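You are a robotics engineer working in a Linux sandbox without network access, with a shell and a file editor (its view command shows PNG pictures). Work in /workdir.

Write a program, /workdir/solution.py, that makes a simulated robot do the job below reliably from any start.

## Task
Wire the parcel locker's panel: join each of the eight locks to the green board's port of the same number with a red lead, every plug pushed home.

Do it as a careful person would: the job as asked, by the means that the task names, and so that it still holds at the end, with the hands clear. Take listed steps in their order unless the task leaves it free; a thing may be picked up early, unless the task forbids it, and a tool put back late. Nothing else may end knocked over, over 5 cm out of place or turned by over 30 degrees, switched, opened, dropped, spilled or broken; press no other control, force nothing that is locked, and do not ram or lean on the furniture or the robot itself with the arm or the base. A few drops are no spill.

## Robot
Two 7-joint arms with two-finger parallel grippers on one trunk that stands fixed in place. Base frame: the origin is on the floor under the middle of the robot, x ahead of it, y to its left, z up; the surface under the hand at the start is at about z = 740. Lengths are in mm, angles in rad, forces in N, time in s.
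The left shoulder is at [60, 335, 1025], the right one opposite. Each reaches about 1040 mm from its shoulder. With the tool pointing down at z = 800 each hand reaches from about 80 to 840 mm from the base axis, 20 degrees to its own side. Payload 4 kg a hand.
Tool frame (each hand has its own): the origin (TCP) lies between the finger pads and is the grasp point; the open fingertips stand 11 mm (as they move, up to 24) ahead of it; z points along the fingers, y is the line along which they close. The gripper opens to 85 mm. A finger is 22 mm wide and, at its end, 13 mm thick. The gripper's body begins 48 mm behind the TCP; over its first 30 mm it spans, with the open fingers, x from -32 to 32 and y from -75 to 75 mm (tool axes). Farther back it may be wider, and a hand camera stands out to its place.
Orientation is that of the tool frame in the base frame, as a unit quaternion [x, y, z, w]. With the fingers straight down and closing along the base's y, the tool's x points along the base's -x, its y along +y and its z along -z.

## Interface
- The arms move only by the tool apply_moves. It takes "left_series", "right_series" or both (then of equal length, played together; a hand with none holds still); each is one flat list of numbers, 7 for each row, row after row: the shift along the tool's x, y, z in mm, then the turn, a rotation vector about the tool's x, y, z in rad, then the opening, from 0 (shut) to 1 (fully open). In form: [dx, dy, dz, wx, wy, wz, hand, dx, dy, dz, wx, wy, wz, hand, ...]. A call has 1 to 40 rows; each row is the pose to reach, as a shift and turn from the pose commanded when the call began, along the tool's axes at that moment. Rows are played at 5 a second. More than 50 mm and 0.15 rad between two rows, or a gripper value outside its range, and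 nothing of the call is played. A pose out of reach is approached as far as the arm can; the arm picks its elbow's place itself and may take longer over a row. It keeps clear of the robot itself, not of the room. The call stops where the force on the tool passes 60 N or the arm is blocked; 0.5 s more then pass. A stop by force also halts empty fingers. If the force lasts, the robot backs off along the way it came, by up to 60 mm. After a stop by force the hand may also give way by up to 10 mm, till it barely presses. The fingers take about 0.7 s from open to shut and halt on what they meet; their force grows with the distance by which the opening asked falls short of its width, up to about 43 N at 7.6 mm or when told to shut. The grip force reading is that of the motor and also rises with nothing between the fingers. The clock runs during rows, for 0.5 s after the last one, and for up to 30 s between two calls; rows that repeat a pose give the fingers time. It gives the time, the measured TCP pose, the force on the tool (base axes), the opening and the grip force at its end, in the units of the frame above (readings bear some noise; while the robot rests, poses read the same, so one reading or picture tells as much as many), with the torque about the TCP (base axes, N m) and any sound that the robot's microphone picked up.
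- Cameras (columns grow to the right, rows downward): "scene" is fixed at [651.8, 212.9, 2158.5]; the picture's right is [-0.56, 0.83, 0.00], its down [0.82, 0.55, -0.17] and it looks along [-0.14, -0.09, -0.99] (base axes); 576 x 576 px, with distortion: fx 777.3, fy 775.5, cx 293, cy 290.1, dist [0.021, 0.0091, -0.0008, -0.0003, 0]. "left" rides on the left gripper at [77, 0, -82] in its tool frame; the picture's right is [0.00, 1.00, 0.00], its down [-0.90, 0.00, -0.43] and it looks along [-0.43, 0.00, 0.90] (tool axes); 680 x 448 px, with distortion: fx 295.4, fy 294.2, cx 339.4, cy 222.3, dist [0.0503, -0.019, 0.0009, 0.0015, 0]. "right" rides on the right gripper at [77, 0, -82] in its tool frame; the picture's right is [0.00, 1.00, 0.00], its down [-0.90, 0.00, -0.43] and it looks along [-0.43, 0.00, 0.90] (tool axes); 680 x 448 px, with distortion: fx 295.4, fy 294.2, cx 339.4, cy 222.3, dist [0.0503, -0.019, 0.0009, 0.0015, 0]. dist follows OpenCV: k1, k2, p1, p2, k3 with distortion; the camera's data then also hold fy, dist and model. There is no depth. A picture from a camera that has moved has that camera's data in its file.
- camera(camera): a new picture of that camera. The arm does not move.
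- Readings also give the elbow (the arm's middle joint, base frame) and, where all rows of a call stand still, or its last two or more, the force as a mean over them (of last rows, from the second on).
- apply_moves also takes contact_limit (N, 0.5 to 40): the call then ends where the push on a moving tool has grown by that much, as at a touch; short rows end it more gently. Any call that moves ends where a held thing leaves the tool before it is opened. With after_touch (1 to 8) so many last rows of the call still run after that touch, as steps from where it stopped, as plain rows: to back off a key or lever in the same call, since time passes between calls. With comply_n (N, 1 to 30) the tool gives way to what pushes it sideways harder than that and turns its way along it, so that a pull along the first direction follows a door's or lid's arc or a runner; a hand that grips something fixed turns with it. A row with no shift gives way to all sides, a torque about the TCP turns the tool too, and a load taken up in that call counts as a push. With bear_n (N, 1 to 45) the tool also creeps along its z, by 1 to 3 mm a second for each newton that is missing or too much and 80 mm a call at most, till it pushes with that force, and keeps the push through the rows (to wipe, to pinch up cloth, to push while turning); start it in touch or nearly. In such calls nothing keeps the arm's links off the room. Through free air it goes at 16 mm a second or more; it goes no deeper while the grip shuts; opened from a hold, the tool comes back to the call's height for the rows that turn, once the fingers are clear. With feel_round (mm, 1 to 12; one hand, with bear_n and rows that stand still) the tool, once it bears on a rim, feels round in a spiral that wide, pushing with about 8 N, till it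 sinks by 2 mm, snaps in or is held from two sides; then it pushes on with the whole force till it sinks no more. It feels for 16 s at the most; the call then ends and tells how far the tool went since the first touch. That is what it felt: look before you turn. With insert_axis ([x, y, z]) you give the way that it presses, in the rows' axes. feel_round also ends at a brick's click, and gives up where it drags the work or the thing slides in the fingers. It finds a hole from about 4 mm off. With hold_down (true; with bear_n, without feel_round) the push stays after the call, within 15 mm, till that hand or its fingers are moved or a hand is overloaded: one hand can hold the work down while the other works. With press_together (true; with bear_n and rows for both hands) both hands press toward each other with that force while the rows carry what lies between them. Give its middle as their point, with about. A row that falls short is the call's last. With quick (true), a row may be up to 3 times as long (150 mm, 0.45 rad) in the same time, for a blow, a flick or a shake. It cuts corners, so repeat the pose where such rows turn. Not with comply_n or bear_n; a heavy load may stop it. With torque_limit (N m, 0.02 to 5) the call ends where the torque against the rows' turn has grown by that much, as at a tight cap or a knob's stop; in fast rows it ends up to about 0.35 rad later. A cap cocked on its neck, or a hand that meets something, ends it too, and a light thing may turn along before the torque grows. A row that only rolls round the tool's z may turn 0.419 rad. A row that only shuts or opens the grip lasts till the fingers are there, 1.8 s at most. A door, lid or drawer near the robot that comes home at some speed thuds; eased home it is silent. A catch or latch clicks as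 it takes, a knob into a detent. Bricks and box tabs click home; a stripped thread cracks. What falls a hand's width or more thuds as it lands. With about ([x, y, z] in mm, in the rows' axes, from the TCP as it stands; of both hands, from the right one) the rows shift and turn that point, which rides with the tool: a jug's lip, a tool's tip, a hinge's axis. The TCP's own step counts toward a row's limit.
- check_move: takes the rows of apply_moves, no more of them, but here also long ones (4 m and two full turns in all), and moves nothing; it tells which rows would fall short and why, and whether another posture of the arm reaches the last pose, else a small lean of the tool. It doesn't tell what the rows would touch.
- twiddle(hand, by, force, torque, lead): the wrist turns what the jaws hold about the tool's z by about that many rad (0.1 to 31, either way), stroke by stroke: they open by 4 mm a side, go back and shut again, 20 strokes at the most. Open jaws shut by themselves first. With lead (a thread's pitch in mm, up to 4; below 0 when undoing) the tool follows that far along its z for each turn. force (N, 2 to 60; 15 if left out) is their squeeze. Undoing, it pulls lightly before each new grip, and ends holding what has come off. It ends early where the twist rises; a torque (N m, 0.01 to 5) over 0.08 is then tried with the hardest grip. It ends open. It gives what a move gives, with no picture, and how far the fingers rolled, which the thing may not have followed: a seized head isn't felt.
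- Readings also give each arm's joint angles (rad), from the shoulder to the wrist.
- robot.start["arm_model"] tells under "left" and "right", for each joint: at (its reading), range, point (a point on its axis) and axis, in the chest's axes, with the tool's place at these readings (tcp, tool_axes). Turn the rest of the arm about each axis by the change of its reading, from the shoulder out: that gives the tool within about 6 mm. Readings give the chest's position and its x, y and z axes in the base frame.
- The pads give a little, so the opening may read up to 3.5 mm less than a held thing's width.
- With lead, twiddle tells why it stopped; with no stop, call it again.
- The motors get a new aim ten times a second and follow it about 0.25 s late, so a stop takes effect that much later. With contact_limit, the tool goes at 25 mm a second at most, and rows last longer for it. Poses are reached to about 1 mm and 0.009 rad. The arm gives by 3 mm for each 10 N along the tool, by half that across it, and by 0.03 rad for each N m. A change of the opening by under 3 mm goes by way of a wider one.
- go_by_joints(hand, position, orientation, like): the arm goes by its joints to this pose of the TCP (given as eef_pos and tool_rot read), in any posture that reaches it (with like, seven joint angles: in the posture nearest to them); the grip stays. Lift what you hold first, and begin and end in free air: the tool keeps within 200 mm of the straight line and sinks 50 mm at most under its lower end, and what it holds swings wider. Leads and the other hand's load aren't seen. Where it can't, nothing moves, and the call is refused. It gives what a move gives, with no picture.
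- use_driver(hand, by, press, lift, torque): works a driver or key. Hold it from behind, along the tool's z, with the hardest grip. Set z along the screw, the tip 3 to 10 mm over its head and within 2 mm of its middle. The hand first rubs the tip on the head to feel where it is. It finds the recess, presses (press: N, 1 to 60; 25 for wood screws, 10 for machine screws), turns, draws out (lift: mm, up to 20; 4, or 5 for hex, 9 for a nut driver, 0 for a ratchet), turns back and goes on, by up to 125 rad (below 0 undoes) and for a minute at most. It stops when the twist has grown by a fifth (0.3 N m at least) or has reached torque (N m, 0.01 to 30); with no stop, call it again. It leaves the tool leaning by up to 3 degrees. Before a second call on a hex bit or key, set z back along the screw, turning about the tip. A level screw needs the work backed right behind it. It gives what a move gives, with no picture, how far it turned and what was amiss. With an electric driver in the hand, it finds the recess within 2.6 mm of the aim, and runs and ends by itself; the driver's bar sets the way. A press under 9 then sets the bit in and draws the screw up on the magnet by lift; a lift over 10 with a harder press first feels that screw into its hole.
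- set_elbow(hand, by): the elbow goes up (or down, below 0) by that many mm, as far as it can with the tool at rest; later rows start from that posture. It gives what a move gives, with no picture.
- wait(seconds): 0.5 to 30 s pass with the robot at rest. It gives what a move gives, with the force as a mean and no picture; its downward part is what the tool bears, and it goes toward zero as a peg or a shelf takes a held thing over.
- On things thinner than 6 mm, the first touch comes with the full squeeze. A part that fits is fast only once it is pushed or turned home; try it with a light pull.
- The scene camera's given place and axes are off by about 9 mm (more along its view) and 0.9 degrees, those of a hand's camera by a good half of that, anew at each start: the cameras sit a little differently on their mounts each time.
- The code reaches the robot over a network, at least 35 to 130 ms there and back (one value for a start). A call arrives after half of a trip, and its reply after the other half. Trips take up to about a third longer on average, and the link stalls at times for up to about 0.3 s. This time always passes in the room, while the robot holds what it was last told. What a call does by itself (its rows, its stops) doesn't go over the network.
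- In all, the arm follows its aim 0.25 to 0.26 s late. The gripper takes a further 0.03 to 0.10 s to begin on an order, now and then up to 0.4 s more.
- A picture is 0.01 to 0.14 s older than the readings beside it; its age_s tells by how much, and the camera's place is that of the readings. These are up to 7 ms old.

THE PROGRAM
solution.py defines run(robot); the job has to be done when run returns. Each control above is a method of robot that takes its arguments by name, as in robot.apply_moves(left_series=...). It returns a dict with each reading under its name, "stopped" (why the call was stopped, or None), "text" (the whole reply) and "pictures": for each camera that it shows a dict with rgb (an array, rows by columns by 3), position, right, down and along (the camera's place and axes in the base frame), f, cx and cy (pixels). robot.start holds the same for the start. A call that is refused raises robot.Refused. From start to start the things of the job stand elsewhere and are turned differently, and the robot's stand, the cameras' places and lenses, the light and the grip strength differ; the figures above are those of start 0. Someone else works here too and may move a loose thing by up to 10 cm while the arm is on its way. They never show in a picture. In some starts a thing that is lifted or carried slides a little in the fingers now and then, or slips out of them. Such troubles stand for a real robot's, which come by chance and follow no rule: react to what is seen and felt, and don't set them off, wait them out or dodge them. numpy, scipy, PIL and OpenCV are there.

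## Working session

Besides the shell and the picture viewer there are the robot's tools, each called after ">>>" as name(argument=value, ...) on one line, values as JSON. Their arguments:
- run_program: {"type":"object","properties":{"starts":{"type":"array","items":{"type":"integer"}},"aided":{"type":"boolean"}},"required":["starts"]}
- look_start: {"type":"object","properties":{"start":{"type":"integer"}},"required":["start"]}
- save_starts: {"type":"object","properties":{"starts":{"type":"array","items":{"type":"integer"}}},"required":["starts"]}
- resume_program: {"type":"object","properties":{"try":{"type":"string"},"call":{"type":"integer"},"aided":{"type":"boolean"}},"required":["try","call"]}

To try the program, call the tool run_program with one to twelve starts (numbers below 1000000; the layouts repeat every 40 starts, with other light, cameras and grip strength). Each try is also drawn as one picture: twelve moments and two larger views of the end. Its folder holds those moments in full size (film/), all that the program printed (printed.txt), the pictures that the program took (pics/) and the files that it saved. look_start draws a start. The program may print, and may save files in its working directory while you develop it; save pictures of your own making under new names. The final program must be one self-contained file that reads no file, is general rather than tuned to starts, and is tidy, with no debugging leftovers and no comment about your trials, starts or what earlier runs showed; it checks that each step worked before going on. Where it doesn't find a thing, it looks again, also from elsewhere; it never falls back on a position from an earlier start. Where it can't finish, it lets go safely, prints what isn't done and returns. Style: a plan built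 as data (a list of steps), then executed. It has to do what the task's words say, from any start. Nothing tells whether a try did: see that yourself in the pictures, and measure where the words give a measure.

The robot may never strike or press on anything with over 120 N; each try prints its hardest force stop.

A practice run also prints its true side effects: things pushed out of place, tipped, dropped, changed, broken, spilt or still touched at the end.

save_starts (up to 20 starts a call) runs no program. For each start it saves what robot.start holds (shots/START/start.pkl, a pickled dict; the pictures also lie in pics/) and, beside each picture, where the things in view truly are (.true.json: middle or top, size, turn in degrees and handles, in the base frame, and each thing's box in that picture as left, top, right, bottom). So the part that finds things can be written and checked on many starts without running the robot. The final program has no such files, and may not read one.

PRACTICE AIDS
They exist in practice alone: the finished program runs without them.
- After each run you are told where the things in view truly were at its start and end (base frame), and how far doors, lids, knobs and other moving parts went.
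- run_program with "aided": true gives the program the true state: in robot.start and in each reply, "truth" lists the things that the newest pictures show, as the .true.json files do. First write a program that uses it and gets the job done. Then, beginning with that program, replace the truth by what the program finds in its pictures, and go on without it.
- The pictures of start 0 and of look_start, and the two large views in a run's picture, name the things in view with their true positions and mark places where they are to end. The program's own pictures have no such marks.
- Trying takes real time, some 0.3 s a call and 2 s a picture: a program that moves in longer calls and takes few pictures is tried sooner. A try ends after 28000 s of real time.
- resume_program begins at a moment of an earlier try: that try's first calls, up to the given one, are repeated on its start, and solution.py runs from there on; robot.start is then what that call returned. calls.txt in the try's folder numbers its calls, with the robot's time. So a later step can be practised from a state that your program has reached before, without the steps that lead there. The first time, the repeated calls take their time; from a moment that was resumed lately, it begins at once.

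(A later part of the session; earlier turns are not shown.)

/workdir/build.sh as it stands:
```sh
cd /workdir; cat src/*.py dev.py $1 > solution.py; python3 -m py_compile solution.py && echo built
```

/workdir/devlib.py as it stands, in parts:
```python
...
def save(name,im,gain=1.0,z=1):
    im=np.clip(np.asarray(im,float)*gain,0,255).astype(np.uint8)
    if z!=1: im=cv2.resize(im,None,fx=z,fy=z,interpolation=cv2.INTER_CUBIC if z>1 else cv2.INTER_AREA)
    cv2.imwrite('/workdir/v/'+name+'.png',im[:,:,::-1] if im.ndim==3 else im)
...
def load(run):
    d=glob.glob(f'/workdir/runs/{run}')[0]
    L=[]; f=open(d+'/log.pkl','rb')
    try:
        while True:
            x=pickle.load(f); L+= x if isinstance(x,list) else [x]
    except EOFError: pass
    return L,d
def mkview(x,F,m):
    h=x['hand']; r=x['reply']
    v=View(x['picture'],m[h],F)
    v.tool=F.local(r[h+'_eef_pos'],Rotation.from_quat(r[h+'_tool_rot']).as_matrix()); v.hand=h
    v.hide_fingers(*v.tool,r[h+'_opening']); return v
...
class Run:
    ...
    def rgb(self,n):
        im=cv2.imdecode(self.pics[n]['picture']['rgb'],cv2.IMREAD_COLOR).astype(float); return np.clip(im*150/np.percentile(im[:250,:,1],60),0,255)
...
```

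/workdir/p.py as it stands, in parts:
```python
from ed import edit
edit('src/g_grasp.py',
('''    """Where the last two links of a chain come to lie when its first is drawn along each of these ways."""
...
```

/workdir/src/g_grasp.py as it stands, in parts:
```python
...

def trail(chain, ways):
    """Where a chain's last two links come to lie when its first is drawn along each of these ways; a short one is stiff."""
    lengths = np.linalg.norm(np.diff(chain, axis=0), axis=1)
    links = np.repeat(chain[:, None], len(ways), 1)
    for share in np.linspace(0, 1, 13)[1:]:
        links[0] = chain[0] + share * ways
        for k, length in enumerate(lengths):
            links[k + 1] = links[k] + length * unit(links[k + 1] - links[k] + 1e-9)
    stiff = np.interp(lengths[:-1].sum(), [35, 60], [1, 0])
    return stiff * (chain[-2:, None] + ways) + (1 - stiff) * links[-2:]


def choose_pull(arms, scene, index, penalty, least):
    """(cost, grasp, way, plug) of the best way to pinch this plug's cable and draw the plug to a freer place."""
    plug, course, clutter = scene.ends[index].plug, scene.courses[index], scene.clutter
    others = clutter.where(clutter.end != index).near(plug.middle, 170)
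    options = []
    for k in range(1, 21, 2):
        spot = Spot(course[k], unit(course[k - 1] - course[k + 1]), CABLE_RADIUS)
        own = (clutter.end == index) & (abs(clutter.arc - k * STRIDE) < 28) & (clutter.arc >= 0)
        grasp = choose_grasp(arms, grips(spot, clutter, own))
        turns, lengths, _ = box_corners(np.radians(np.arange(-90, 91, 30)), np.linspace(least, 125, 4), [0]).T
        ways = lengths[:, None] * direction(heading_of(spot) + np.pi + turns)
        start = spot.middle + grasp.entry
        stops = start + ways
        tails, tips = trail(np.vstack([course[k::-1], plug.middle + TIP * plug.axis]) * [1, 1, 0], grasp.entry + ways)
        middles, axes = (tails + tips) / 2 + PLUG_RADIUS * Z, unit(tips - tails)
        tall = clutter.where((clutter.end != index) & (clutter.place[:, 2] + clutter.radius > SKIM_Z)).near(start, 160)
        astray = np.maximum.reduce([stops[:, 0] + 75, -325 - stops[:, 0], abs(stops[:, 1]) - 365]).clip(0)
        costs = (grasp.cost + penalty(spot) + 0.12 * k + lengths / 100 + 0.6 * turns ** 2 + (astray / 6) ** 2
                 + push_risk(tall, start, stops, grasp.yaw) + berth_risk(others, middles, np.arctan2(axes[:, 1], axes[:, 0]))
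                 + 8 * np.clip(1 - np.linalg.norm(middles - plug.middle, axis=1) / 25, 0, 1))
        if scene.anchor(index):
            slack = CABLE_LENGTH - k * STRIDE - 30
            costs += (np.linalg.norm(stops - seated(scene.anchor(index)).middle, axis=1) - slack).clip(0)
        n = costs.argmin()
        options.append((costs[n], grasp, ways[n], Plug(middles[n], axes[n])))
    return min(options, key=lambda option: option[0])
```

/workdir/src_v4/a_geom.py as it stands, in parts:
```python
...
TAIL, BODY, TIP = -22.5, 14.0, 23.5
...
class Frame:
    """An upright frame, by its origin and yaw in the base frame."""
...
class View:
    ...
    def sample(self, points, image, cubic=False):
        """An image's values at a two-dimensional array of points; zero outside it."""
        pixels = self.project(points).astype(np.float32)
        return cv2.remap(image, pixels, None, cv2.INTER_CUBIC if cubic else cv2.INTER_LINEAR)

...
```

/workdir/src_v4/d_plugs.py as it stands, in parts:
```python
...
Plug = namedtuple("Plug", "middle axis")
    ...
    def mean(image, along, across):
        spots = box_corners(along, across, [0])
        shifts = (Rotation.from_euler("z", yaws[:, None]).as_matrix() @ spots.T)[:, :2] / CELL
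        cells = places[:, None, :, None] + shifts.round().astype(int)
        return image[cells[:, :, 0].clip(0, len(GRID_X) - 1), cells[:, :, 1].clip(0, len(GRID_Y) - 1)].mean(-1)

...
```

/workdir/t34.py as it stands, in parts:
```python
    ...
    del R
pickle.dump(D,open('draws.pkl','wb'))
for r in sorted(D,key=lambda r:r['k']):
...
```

```bash
cd /workdir && cat src/b_panel.py src/d_plugs.py src/e_cables.py
```

```text
# ---------------------------------------------------------------- finding the panel

def face_pattern(y, z):
    """Rough brightness and greenness of the panel's face at a grid of places."""
    grey, green = np.full(y.shape, 0.15, np.float32), np.zeros(y.shape, np.float32)

    def box(middle, half, low, high):
        return (abs(y - middle) < half) & (z - SOCKET_Z > low) & (z - SOCKET_Z < high)

    board = box(0, 139, -27, 42)
    grey[board], green[board] = 0.25, 1.0
    for middle in PORT_Y.values():
        grey[box(middle, 5, 14, 29)], green[box(middle, 5, 14, 29)] = 0.6, 0.4
    for middle in LOCK_Y.values():
        grey[box(middle, 26.5, -27, 44)] = 0.6
        grey[box(middle, 22, 14, 40)] = 0.9
    for middle in SOCKET_Y.values():
        grey[box(middle, 9, -9, 9)], green[box(middle, 9, -9, 9)] = 0.15, 0.1
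    return np.dstack([grey, green])


def face_channels(view):
    rgb = cv2.GaussianBlur(view.rgb, (0, 0), 0.8)
    green = (rgb[..., 1] - rgb[..., 0]) / (rgb[..., 1] + rgb[..., 0] + 25)
    return np.dstack([np.log(rgb.mean(2) / 100 + 0.2), green, view.clear]).astype(np.float32)


def slide_pattern(view, channels, panel, pattern, step, reach):
    """Correlation of the picture with the face's pattern, for shifts up to `reach` along the panel."""
    y = -388 - reach + step * np.arange(pattern.shape[1] + 2 * int(reach / step))
    values = view.sample(panel.to_base(0.0, *np.meshgrid(y, np.arange(12, 78, step))), channels)
    seen = (values[..., 2] > 0.99).astype(np.float32)
    ones = np.ones(pattern.shape[:2], np.float32)
    size = fft.next_fast_len(len(y), True)

    def total(a, b):
        spectrum = (fft.rfft(a, size) * np.conj(fft.rfft(b, size))).sum(0)
        return fft.irfft(spectrum, size)[:a.shape[1] - b.shape[1] + 1].astype(float)

    count = np.maximum(total(seen, ones), 1.0)
    score = 0.0
    for c in range(2):
        a, b = values[..., c] * seen, pattern[..., c]
        sum_a, sum_b = total(a, ones), total(seen, b)
        spread = (total(a * a, ones) - sum_a ** 2 / count) * (total(seen, b * b) - sum_b ** 2 / count)
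        score = score + 0.5 * (total(a, b) - sum_a * sum_b / count) / np.sqrt(np.maximum(spread, 1.0))
    return score * np.minimum(1.0, count / (0.35 * ones.size))


def search_panel(views, around, depths, yaws, step, reach):
    """The best-fitting panel among those shifted and turned from `around`, with its score."""
    pattern = face_pattern(*np.meshgrid(np.arange(-388, 388, step), np.arange(12, 78, step)))
    pattern = cv2.GaussianBlur(pattern, (0, 0), 0.7)
    channels = [face_channels(view) for view in views]
    best = (around, -1.0)
    for yaw in yaws:
        for depth in depths:
            panel = around.shifted(depth, 0.0, yaw)
            score = np.mean([slide_pattern(v, c, panel, pattern, step, reach) for v, c in zip(views, channels)], 0)
            if score.max() > best[1]:
                best = (panel.shifted(0.0, score.argmax() * step - reach), score.max())
    return best


def find_panel(views):
    """The bench frame, searched over the whole table ahead, and how well the panel's face fits there."""
    ahead = Frame(650.0, 0.0, TABLE_Z)
    panel, _ = search_panel(views, ahead, np.arange(-240, 241, 12), np.radians(np.arange(-18, 19, 2)), 6.0, 300)
    return search_panel(views, panel, np.arange(-12, 13, 3), np.radians(np.arange(-2, 2.1, 0.5)), 3.0, 15)


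def find_ring(view, image, panel, y, reach):
    """Pixel of the bright ring of the socket near y, or None. A wide search also asks for its dark square."""
    step, half = 0.25, (12.0 if reach > 4 else 6.0)
    dy, dz = np.meshgrid(*2 * [np.arange(-half, half + step / 2, step)])
    model = np.exp(-0.5 * ((np.hypot(dy, dz) - RING_RADIUS) / 0.7) ** 2) + 0.6 * (np.maximum(abs(dy), abs(dz)) > 9)
    dy, dz = np.meshgrid(*2 * [np.arange(-half - reach, half + reach + step / 2, step)])
    points = panel.to_base(0.0, y + dy, SOCKET_Z + dz)
    if view.sample(points[::8, ::8], view.clear).min() < 0.99:
        return None
    score = cv2.matchTemplate(view.sample(points, image, cubic=True), model.astype(np.float32), cv2.TM_CCOEFF_NORMED)
    row, col = np.unravel_index(np.argmax(score), score.shape)
    if score[row, col] < 0.55 or not (0 < row < len(score) - 1 and 0 < col < len(score) - 1):
        return None

    def peak(a, b, c):
        return 0.5 * (a - c) / (a - 2 * b + c)

    dy = (col + peak(*score[row, col - 1:col + 2])) * step - reach
    dz = (row + peak(*score[row - 1:row + 2, col])) * step - reach
    return view.project(panel.to_base(0.0, y + dy, SOCKET_Z + dz))


def find_rings(view, panel, reach):
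    """[(y, pixel)] of the sockets that the picture shows large enough."""
    image, found = np.log(view.rgb[..., 1] + 15), []
    for y in SOCKET_Y.values():
        corners = view.project(panel.to_base(0.0, y + np.array([0, 1, 0]), SOCKET_Z + np.array([0, 0, 1])))
        if np.linalg.svd(corners[1:] - corners[0])[1].min() > 0.6:
            pixel = find_ring(view, image, panel, y, reach)
            if pixel is not None:
                found.append((y, pixel))
    return found


def fit_mounts(sightings, panel):
    """Panel, both cameras' mounts and the median miss, from rings seen at many turns: [(hand, view, rings)]."""
    def unpack(x):
        return Frame(*x[:4]), {"left": x[4:10], "right": x[10:16]}

    def misses(x):
        model, mounts = unpack(x)
        out = []
        for hand, view, rings in sightings:
            view.set_mount(mounts[hand])
            sockets = model.to_base(0.0, [y for y, _ in rings], SOCKET_Z)
            out.append((view.project(sockets) - [pixel for _, pixel in rings]).ravel())
        return np.concatenate(out)

    weak = np.tile([5.0] * 3 + [0.01] * 3, 2)
    fit = optimize.least_squares(lambda x: np.r_[misses(x), x[4:] * weak, 0.3 * (x[2] - TABLE_Z)],
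                                 np.r_[panel.values, np.zeros(12)],
                                 loss="soft_l1", f_scale=0.3, x_scale=np.r_[1, 1, 1, 0.005, 0.025 / weak])
    return (*unpack(fit.x), float(np.median(abs(misses(fit.x)))))


def calibrate(shots, panel):
    """The exact bench frame and the cameras' mounts from [(hand, view)], or None if these don't settle them."""
    for reach in (10.0, 5.0, 2.0):
        sightings = []
        for hand, view in shots:
            near = search_panel([view], panel, np.arange(-21, 22, 3), [0.0], 3.0, 15)[0] if reach > 5 else panel
            rings = find_rings(view, near, reach)
            if rings:
                sightings.append((hand, view, rings))
        if not sightings:
            return None
        panel, mounts, miss = fit_mounts(sightings, panel)
        for hand, view in shots:
            view.set_mount(mounts[hand])
    enough = all(sum(len(rings) > 1 for h, _, rings in sightings if h == hand) >= 3 for hand in HANDS)
    return (panel, mounts) if enough and miss < 0.35 else None


# ---------------------------------------------------------------- finding plugs

Plug = namedtuple("Plug", "middle axis")
CELL = 2.0
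GRID_X, GRID_Y = np.arange(-440.0, 1.0, CELL), np.arange(-560.0, 561.0, CELL)
SEATED_X, TABLE_EDGE_X = -14.0, -345.0
OUTLINE_S, OUTLINE_T = np.meshgrid(np.arange(-33.0, 30.0, 0.9), np.arange(-9.9, 10.0, 0.9))


def seated(socket):
    return Plug(np.array([SEATED_X, SOCKET_Y[socket], SOCKET_Z]), X)


def add_shades(view):
    """Gives the view `shades`: how red and how grey each pixel is against the green mat, and whether it is seen."""
    rgb = view.rgb + 4
    values = view.sample(box_corners(np.arange(-290, -15, 6), np.arange(-420, 421, 6), [0])[None],
                         np.dstack([rgb, view.clear]))[0]
    values = values[values[:, 3] > 0.99, :3]
    if len(values) == 0:
        values = rgb.reshape(-1, 3)
    rgb = rgb / np.median(values[values[:, 1] >= np.median(values[:, 1])], 0).astype(np.float32)
    red = np.clip((rgb[..., 0] - 1.3 * rgb[..., 1] - 0.06) / 0.6, 0, 1)
    soft = cv2.GaussianBlur(rgb, (0, 0), 0.6)
    grey = np.clip((np.log(soft[..., 2] / soft[..., 1]) - 0.035) / 0.07, 0, 1) * np.clip(1 - 2 * red, 0, 1)
    view.shades = (np.dstack([red, grey, np.ones_like(red)]) * view.clear[..., None]).astype(np.float32)
    return view


def facing(view, plug):
    """A grid on the plane through the plug's axis that faces the camera, and the slant of the view to it."""
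    ray = unit(plug.middle - view.position)
    along = float(np.clip(ray @ plug.axis, -0.9, 0.9))
    across = unit(np.cross(ray, plug.axis))
    points = plug.middle + OUTLINE_S[..., None] * plug.axis + OUTLINE_T[..., None] * across
    return points, abs(along) / np.sqrt(1 - along ** 2)


def outline(slant):
    """How a plug and the start of its cable cover that grid, and how far each place is outside the plug."""
    s, t = OUTLINE_S, abs(OUTLINE_T)

    def outside(first, last, radius):
        bulge = slant * np.sqrt(np.maximum(radius ** 2 - t ** 2, 0))
        return np.maximum(t - radius, np.maximum(first - bulge - s, s - last - bulge) / np.hypot(1, slant))

    gap = np.minimum.reduce([outside(-BODY, BODY, 5.9), outside(TAIL, -BODY, 2.9), outside(BODY, TIP - 1.5, 2.4)])
    body = np.clip(0.5 - gap / 2.0, 0, 1)
    return body, np.clip(0.5 - (t - 2.0) / 2.0, 0, 1) * (s < -BODY) * (1 - body), gap


def plug_misses(views, plug, models):
    """How the pictures differ from a plug at this pose. Red in front of the plug hides it and counts little."""
    out = []
    for view, (body, cable, gap) in zip(views, models):
        red, grey, seen = np.moveaxis(view.sample(facing(view, plug)[0], view.shades), -1, 0)
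        sharp = min(1.0, 230 / np.linalg.norm(plug.middle - view.position)) ** 2
        out.append(sharp * (grey - body * (seen - 0.9 * np.minimum(2 * red, seen))) * (gap < 3.5))
        out.append(sharp * 0.7 * (red - seen) * cable * (OUTLINE_S > -30))
    return np.ravel(out)


def fit_plug(views, plug, hold=(0.0, 0.0, 0.4, 0.0, 0.4), rounds=6):
    """The pose near `plug` that fits the pictures best; `hold` ties x, y, z, yaw and pitch to the guess."""
    def pose(x):
        return Plug(x[:3], direction(x[3], x[4]))

    steps, hold = np.array([0.5, 0.5, 0.5, 0.025, 0.025]), np.array(hold)
    first = np.r_[plug.middle, np.arctan2(plug.axis[1], plug.axis[0]), np.arcsin(plug.axis[2])]
    x = first
    for _ in range(rounds):
        models = [outline(facing(view, pose(x))[1]) for view in views]
        misses = plug_misses(views, pose(x), models)
        slopes = np.stack([plug_misses(views, pose(x + d), models) - plug_misses(views, pose(x - d), models)
                           for d in np.diag(steps)], 1) / 2
        change = np.linalg.solve(slopes.T @ slopes + np.diag(hold + 0.3), slopes.T @ misses + hold * (x - first) / steps)
        x = x - steps * np.clip(1.4 * change, -4, 4)
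        if abs(change).max() < 0.15:
            break
    return pose(x)


def plug_score(views, plug):
    """Near 1 where every picture that sees the place shows a plug there, with its red cable behind it."""
    parts, weights = [], []
    for view in views:
        points, slant = facing(view, plug)
        body, cable, gap = outline(slant)
        red, grey, seen = np.moveaxis(view.sample(points, view.shades), -1, 0)
        core, rim, start = gap < -1.0, (gap > 1.5) & (gap < 4) & (OUTLINE_S > TAIL), cable > 0.7
        weight = np.mean((seen - 0.9 * np.minimum(2 * red, seen))[core])
        if weight > 0.15:
            filled = grey[core].mean() / weight
            rooted = (red[start].sum() + 0.5 * (1 - seen[start]).sum()) / max(start.sum(), 1)
            parts.append(filled * (0.3 + 0.7 * min(1.0, 1.5 * rooted)) - 0.6 * grey[rim].mean())
            weights.append(weight)
    return np.dot(parts, weights) / (np.sum(weights) + 0.15) if parts else 0.0


def showing(views, point):
    return [view for view in views if view.sample(point + np.outer([-1, 0, 1], 12 * X)[None], view.clear).max() > 0.9]


def crossed(view, plug):
    """Whether a cable lies between the camera and this plug."""
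    points = plug.middle + np.arange(-BODY, TIP - 3)[:, None] * plug.axis
    rgb = view.sample(points[None], cv2.GaussianBlur(view.rgb, (0, 0), 1.5))[0] + 6
    redness = rgb[:, 0] / rgb[:, 1]
    return redness.max() > 1.3 * min(np.percentile(redness, 20), 1.2)


def covered(view, plugs):
    """The pixels that these plugs cover."""
    mask = np.zeros(view.clear.shape, np.uint8)
    for plug in plugs:
        points, slant = facing(view, plug)
        cv2.fillConvexPoly(mask, cv2.convexHull(view.project(points[outline(slant)[2] < 0.3]).round().astype(np.int32)), 1)
    return mask


def blot_out(view, plugs):
    """Marks the pixels of known plugs as hardly seen, so that they explain no other plug."""
    red, grey, seen = np.moveaxis(view.shades, -1, 0)
    mask = covered(view, plugs) > 0
    view.shades = np.dstack([red, grey * ~mask, np.where(mask, np.minimum(seen, 0.3 + red), seen)])


def plug_guesses(views, z):
    """[(score, plug)] where the pictures, laid on the level z, look like a level plug."""
    red, grey, seen = np.moveaxis(sum(view.level(view.shades, GRID_X, GRID_Y, z) for view in views), -1, 0)
    filled = grey / (seen - 0.7 * red + 0.15)
    red, grey = red / (seen + 0.15), grey / (seen + 0.15)
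    places = np.argwhere((cv2.blur(filled, (5, 5)) > 0.4) & (cv2.blur(grey, (21, 21)) < 0.6)
                         & (cv2.blur(red, (35, 35)) > 0.004) & (GRID_X[:, None] > TABLE_EDGE_X))
    if len(places) == 0:
        return []
    yaws = np.arange(0, 2 * np.pi, np.pi / 18)

    def mean(image, along, across):
        spots = box_corners(along, across, [0])
        shifts = (Rotation.from_euler("z", yaws[:, None]).as_matrix() @ spots.T)[:, :2] / CELL
        cells = places[:, None, :, None] + shifts.round().astype(int)
        return image[cells[:, :, 0].clip(0, len(GRID_X) - 1), cells[:, :, 1].clip(0, len(GRID_Y) - 1)].mean(-1)

    flanks = [mean(grey, [-16, -8, 0, 8, 16], [side]) for side in (-9, 9)]
    score = (0.6 * mean(filled, [-12, -6, 0, 6, 12], [-3.5, 0, 3.5]) + 0.15 * mean(filled, [-19, -16, 17, 20], [0])
             + 0.3 * mean(red, [-25, -28, -31], [0]) - 0.3 * np.minimum(*flanks) - 0.15 * np.maximum(*flanks)
             - 0.15 * mean(grey, [-19, 19], [-6, 6]))
    guesses = []
    for k in np.argsort(-score.max(1)):
        middle = np.array([GRID_X[places[k, 0]], GRID_Y[places[k, 1]], z])
        if score[k].max() < 0.42 or len(guesses) > 40:
            break
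        if all(np.linalg.norm(middle - other.middle) > 8 for _, other in guesses):
            guesses.append((score[k].max(), Plug(middle, direction(yaws[score[k].argmax()]))))
    return guesses


def find_plugs(views, filled):
    """The loose plugs, clearest first; `filled` names the sockets that hold one."""
    kept = [view.shades for view in views]
    for view in views:
        blot_out(view, [seated(socket) for socket in filled])
    found = []
    for levels, least in (((6,), 0.7), ((6, 11), 0.5), ((6, 11, 17, 24, 32, 40, 48), 0.45)):
        guesses = sorted((g for z in levels for g in plug_guesses(views, z)), key=lambda g: -g[0])
        for _, guess in guesses[:40]:
            near = showing(views, guess.middle)
            if len(found) >= len(SOCKET_Y) - len(filled) or plug_score(near, guess) < least - 0.3:
                continue
            plug = fit_plug(near, guess)
            if plug.middle[2] > PLUG_RADIUS + 3:
                plug = fit_plug(near, plug)
            if (plug_score(near, plug) > least and plug.middle[2] > 2 and furniture_gap(plug.middle) > 1
                    and all(np.linalg.norm(plug.middle - other.middle) > 9 for other in found)):
                found.append(plug)
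                for view in near:
                    blot_out(view, [plug])
        if len(found) >= len(SOCKET_Y) - len(filled):
            break
    for view, shades in zip(views, kept):
        view.shades = shades
    return found


# ---------------------------------------------------------------- following cables

CABLE_LENGTH, CABLE_RADIUS = 380.0, 2.0
HALF_WAY = 24
STRIDE = CABLE_LENGTH / 2 / HALF_WAY
Paths = namedtuple("Paths", "place yaw pitch turn cost parent")


class RedSpace:
    """For each place over the table, how much the pictures speak against a cable being there."""

    def __init__(self, views, plugs):
        xs, ys, zs = np.arange(GRID_X[0], 12.0), np.arange(GRID_Y[0], GRID_Y[-1]), np.arange(-2.0, 69.0, 2.0)
        self.low, self.cell = (xs[0], ys[0], zs[0]), (1.0, 1.0, 2.0)
        fine, level = 0.6, 24.0
        wide_x, wide_y = np.arange(xs[0] - 50, xs[-1] + 70, fine), np.arange(ys[0] - 50, ys[-1] + 50, fine)
        votes = np.zeros((len(zs), len(xs), len(ys)), np.uint16)
        for view in views:
            red = np.clip(view.shades[..., 0] / 0.7, 0, 1)
            seen = view.clear * np.maximum(red, 1 - 0.85 * covered(view, plugs))
            flat = view.level((15 * np.dstack([seen * (1 - red), seen]) + 0.5).astype(np.uint8), wide_x, wide_y, level)
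            flat[[0, -1]] = flat[:, [0, -1]] = 0
            flat, (x, y, height) = flat.view(np.uint16)[..., 0], view.position
            for k, z in enumerate(zs):
                scale = (height - level) / (height - z)
                rows = ((x + scale * (xs - x) - wide_x[0]) / fine + 0.5).astype(int)
                columns = ((y + scale * (ys - y) - wide_y[0]) / fine + 0.5).astype(int)
                votes[k] += flat.take(rows, 0, mode="clip").take(columns, 1, mode="clip")
        miss, seen = np.arange(65536, dtype=np.uint16).view(np.uint8).reshape(-1, 2).T / 15
        self.costs = np.minimum(miss * 2.5 / np.maximum(seen, 2.5) + 0.6 * np.maximum(1.3 - seen, 0), 2.5).astype(np.float32)
        votes[[0, -1]] = votes[:, [0, -1]] = votes[..., [0, -1]] = np.array([22, 22], np.uint8).view(np.uint16)[0]
        self.votes = votes

    def miss(self, x, y, z):
        x, y, z = (np.clip((v - low) / cell + 0.5, 0, size - 1).astype(np.int32)
                   for v, low, cell, size in zip((x, y, z), self.low, self.cell, np.roll(self.votes.shape, -1).tolist()))
        return self.costs.take(self.votes.take((z * self.votes.shape[1] + x) * self.votes.shape[2] + y))


def follow(space, plug, strides=HALF_WAY + 1, width=260):
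    """The likeliest ways of a plug's cable, stride by stride, to a little past its middle."""
    turns, dips = np.radians(np.arange(-35, 36, 5)), np.radians(np.arange(-12, 13, 6))
    starts = plug.middle + TAIL * plug.axis + box_corners([0], [-1.5, 0, 1.5], [-2, 0, 2])
    zero = np.zeros(len(starts))
    history = [Paths(starts, zero + np.arctan2(-plug.axis[1], -plug.axis[0]), zero - np.arcsin(plug.axis[2]),
                     zero, zero, zero.astype(int))]
    for k in range(strides):
        last = history[-1]
        yaw, pitch = last.yaw[:, None] + turns, last.pitch[:, None] + dips
        level = STRIDE * np.cos(pitch)[:, :, None]
        step = level * np.cos(yaw)[:, None], level * np.sin(yaw)[:, None], STRIDE * np.sin(pitch)[:, :, None]
        start = last.place.T[..., None, None]
        height = start[2] + step[2]
        loose = np.interp(CABLE_LENGTH / 2 - k * STRIDE, [25, 70], [0.2, 0.12])
        cost = (sum(space.miss(*(a + share * b for a, b in zip(start, step))) for share in (0.5, 1.0))
                + (last.cost[:, None] + 0.3 * ((turns - 0.6 * last.turn[:, None]) / loose) ** 2)[:, None]
                + (0.15 * (dips / 0.105) ** 2 + 0.5 * pitch ** 2)[:, :, None]
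                + 0.004 * np.minimum(height, 20) + 0.2 * np.maximum(1 - height, 0))
        order = np.argpartition(cost, min(12 * width, cost.size - 1), axis=None)[:12 * width]
        order = order[np.argsort(cost.take(order))]
        parent, dip, turn = np.unravel_index(order, cost.shape)
        yaw, pitch = yaw[parent, turn], pitch[parent, dip]
        place = last.place[parent] + np.c_[step[0].take(order), step[1].take(order), step[2][parent, dip]]
        key = np.c_[place / [2.5, 2.5, 3.5], yaw / 0.17, pitch / 0.25].round().astype(int) @ 1024 ** np.arange(5)
        keep = np.sort(np.unique(key, return_index=True)[1])[:width]
        history.append(Paths(*(a[keep] for a in (place, yaw, pitch, turns[turn], cost.take(order), parent))))
    return history


def trace_back(history, k, index):
    points = []
    for paths in history[k::-1]:
        points.append(paths.place[index])
        index = paths.parent[index]
    return np.array(points[::-1])


def join(first, second):
    """Cost and course of the best cable of the right length that unites the ways from two plugs."""
    best = (np.inf, None)
    if np.linalg.norm(first[0].place[0] - second[0].place[0]) > CABLE_LENGTH:
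        return best
    for k, m in HALF_WAY + np.array([(-1, -1), (0, -1), (-1, 0), (0, 0), (1, 0), (0, 1), (1, 1)]):
        a, b = first[k], second[m]
        near = cKDTree(a.place).sparse_distance_matrix(cKDTree(b.place), 12.0, output_type="ndarray")
        i, j = near["i"], near["j"]
        if len(i) == 0:
            continue
        out, back, gap = direction(a.yaw[i], a.pitch[i]), direction(b.yaw[j], b.pitch[j]), b.place[j] - a.place[i]
        tangent = (out - back) / np.maximum(np.linalg.norm(out - back, axis=1, keepdims=True), 1e-6)
        along = (gap * tangent).sum(1)
        cost = (a.cost[i] + b.cost[j] + 0.12 * ((gap ** 2).sum(1) - along ** 2) + 0.02 * along ** 2
                + 5.0 * np.maximum(np.linalg.norm(out + back, axis=1) - 0.35, 0) ** 2
                + 0.5 * (((k + m) * STRIDE + along - CABLE_LENGTH) / 4.0) ** 2 + 0.3 * (2 * HALF_WAY - k - m))
        n = cost.argmin()
        if cost[n] < best[0]:
            best = (cost[n], np.vstack([trace_back(first, k, i[n]), trace_back(second, m, j[n])[::-1]]))
    return best


def match(costs, unpaired):
    """The pairs of the cheapest pairing of all ends, and for any two ends what it would add to pair them."""
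    @lru_cache(None)
    def best(ends):
        if not ends:
            return 0.0, ()
        first, rest = ends[0], ends[1:]
        total, pairs = best(rest)
        options = [(total + unpaired, pairs)]
        for k, other in enumerate(rest):
            if costs[first, other] < 2 * unpaired:
                total, pairs = best(rest[:k] + rest[k + 1:])
                options.append((total + costs[first, other], pairs + ((first, other),)))
        return min(options)

    ends = tuple(range(len(costs)))
    total, pairs = best(ends)
    regret = np.full(costs.shape, np.inf)
    for i in ends:
        for j in ends[i + 1:]:
            regret[i, j] = regret[j, i] = costs[i, j] + best(tuple(e for e in ends if e not in (i, j)))[0] - total
    return pairs, regret
```

```bash
cd /workdir && cat > t35.py <<'EOF'
from devlib import *
D=pickle.load(open('draws.pkl','rb'))
src=open('src/g_grasp.py').read(); f=src[src.index('def trail'):src.index('def choose_pull')]
for a,b in ((-2,-1),(35,60),(40,100),(60,90),(55,110),(70,85),(500,600)):
    exec(f.replace('[35, 60]',str([a,b]))); ms=[]
    for r in D:
        p,q=Plug(*r['p']),Plug(*r['q'])
        t,h=trail(np.vstack([r['c'][r['k']::-1],p.middle+TIP*p.axis])*[1,1,0],r['way'][None])
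        ms.append(np.linalg.norm(((t+h)[0]/2-q.middle)[:2]))
    print(a,b,np.percentile(ms,[25,50,75]).round(),np.mean(np.minimum(ms,100)).round())
EOF
python3 t35.py
```

```text
-2 -1 [22. 36. 60.] 41.0
35 60 [15. 22. 52.] 33.0
40 100 [15. 23. 44.] 31.0
60 90 [15. 25. 43.] 31.0
55 110 [15. 29. 43.] 32.0
70 85 [14. 22. 45.] 32.0
500 600 [16. 30. 68.] 42.0
```

```bash
cd /workdir && sed -i 's/\[35, 60\], \[1, 0\]/[50, 90], [1, 0]/' src/g_grasp.py && cat > t36.py <<'EOF'
from devlib import *
rows=[]
for pat in sys.argv[1:]:
  for d in sorted(glob.glob('runs/'+pat)):
    R=Run(d.split('/')[1]); F=Frame(*R.pics[R.scenes[0]['pics'][0]]['frame']); ms={R.pics[n]['hand']:R.pics[n]['mount'] for n in R.scenes[0]['pics']}
    y,z=np.meshgrid(np.arange(400,-400,-0.5),np.arange(80,48,-0.6)); P=np.stack([0*y,y,z],-1)
    acc=np.zeros(y.shape+(3,)); best=np.zeros(y.shape)
    for n in range(R.scenes[0]['pics'][-1]+1):
        x=R.pics[n]; p=dict(x['picture']); p['rgb']=cv2.imdecode(p['rgb'],cv2.IMREAD_COLOR); v=mkview(dict(x,picture=p),F,ms)
        r=P-v.position; w=(v.sample(P,v.clear)>0.99)*r[...,0]/np.linalg.norm(r,axis=-1)**2.5; m=w>best
        acc[m]=v.sample(P,v.rgb,True)[m]*140/np.median(v.rgb[...,1]); best=np.maximum(best,w)
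    im=np.ascontiguousarray(np.clip(acc,0,255).astype(np.uint8)); im=np.hstack([np.zeros((len(im),40,3),np.uint8),im]); cv2.putText(im,d.split('start')[1],(2,30),0,0.7,(255,255,0),2); rows.append(im); del R
save('a',np.vstack(rows))
EOF
python3 t36.py '013_start*' '014_start*'
```

```text
(no output)
```

View /workdir/v/a.png

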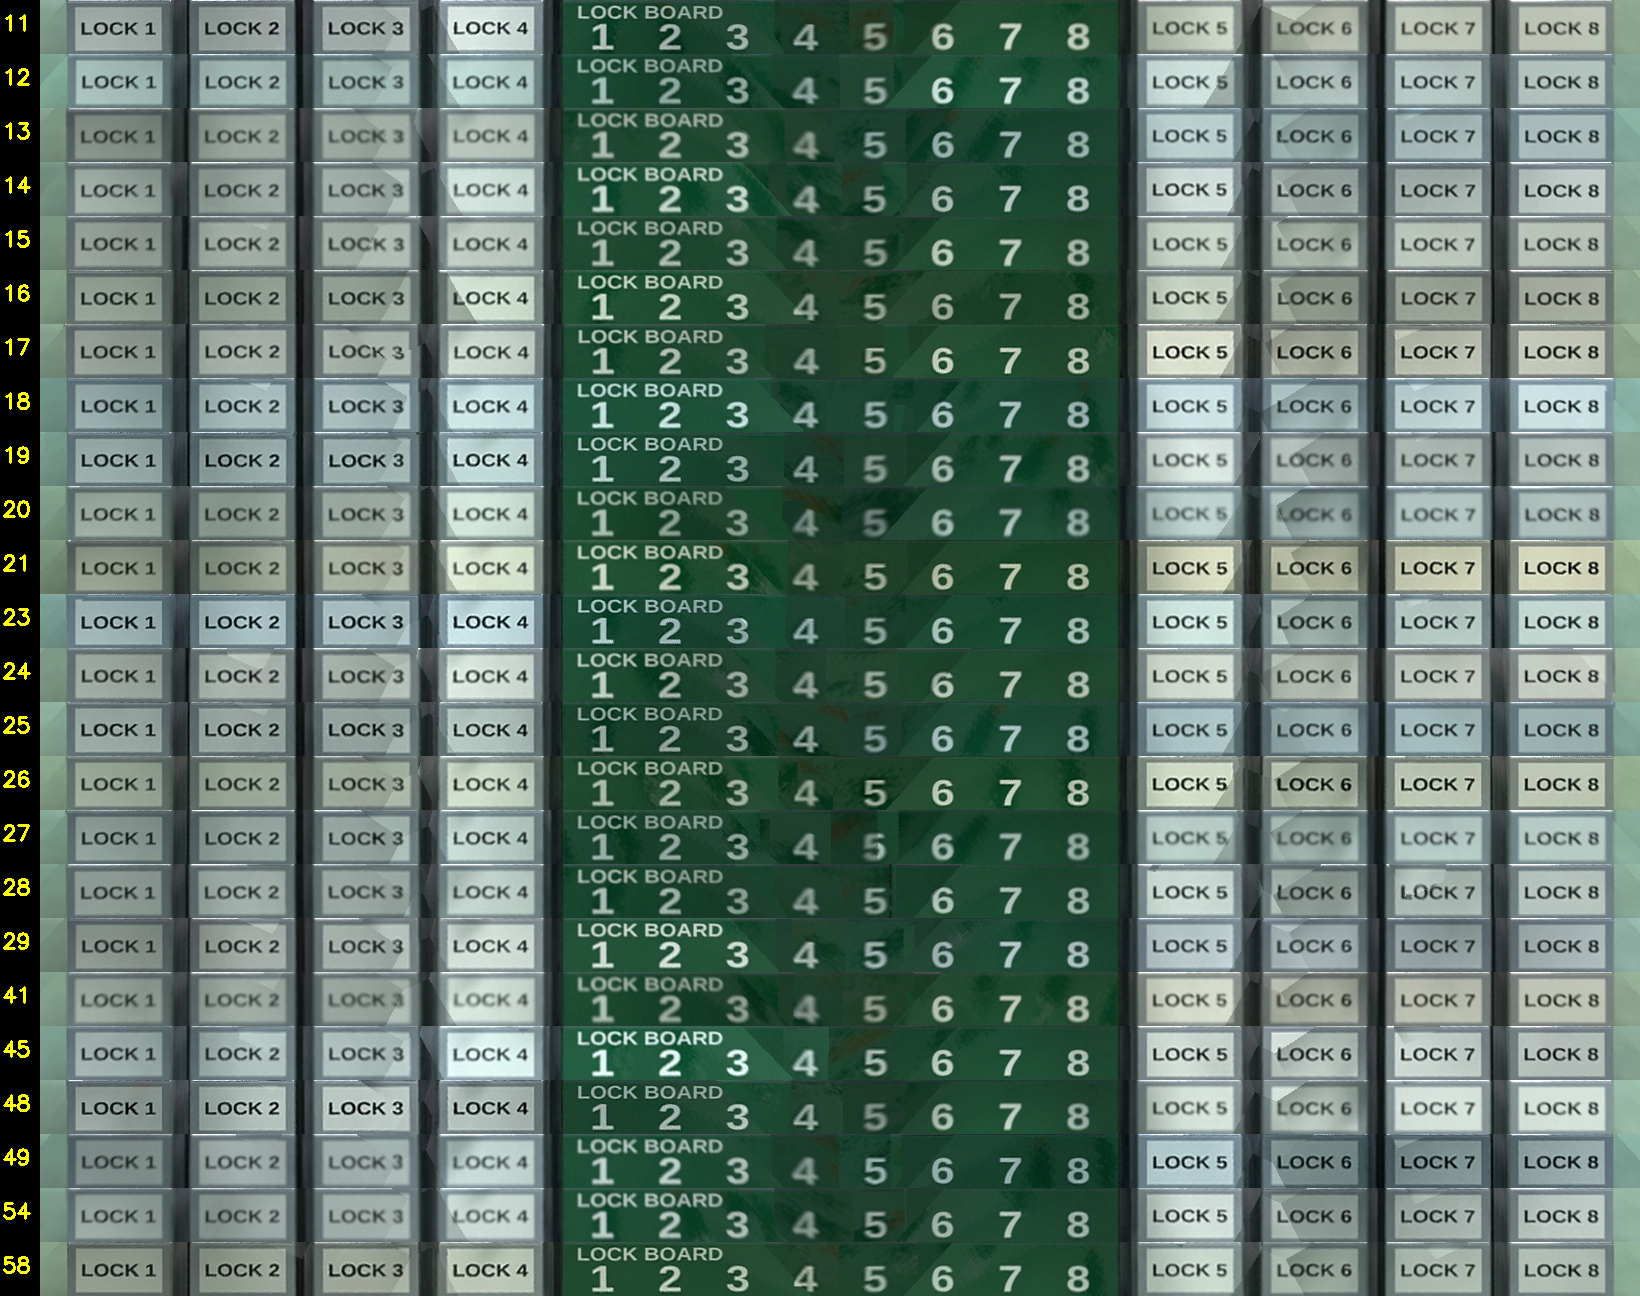

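```bash
cd /workdir && sh build.sh && rm -rf src_v5 && cp -r src src_v5
```

```text
built
```

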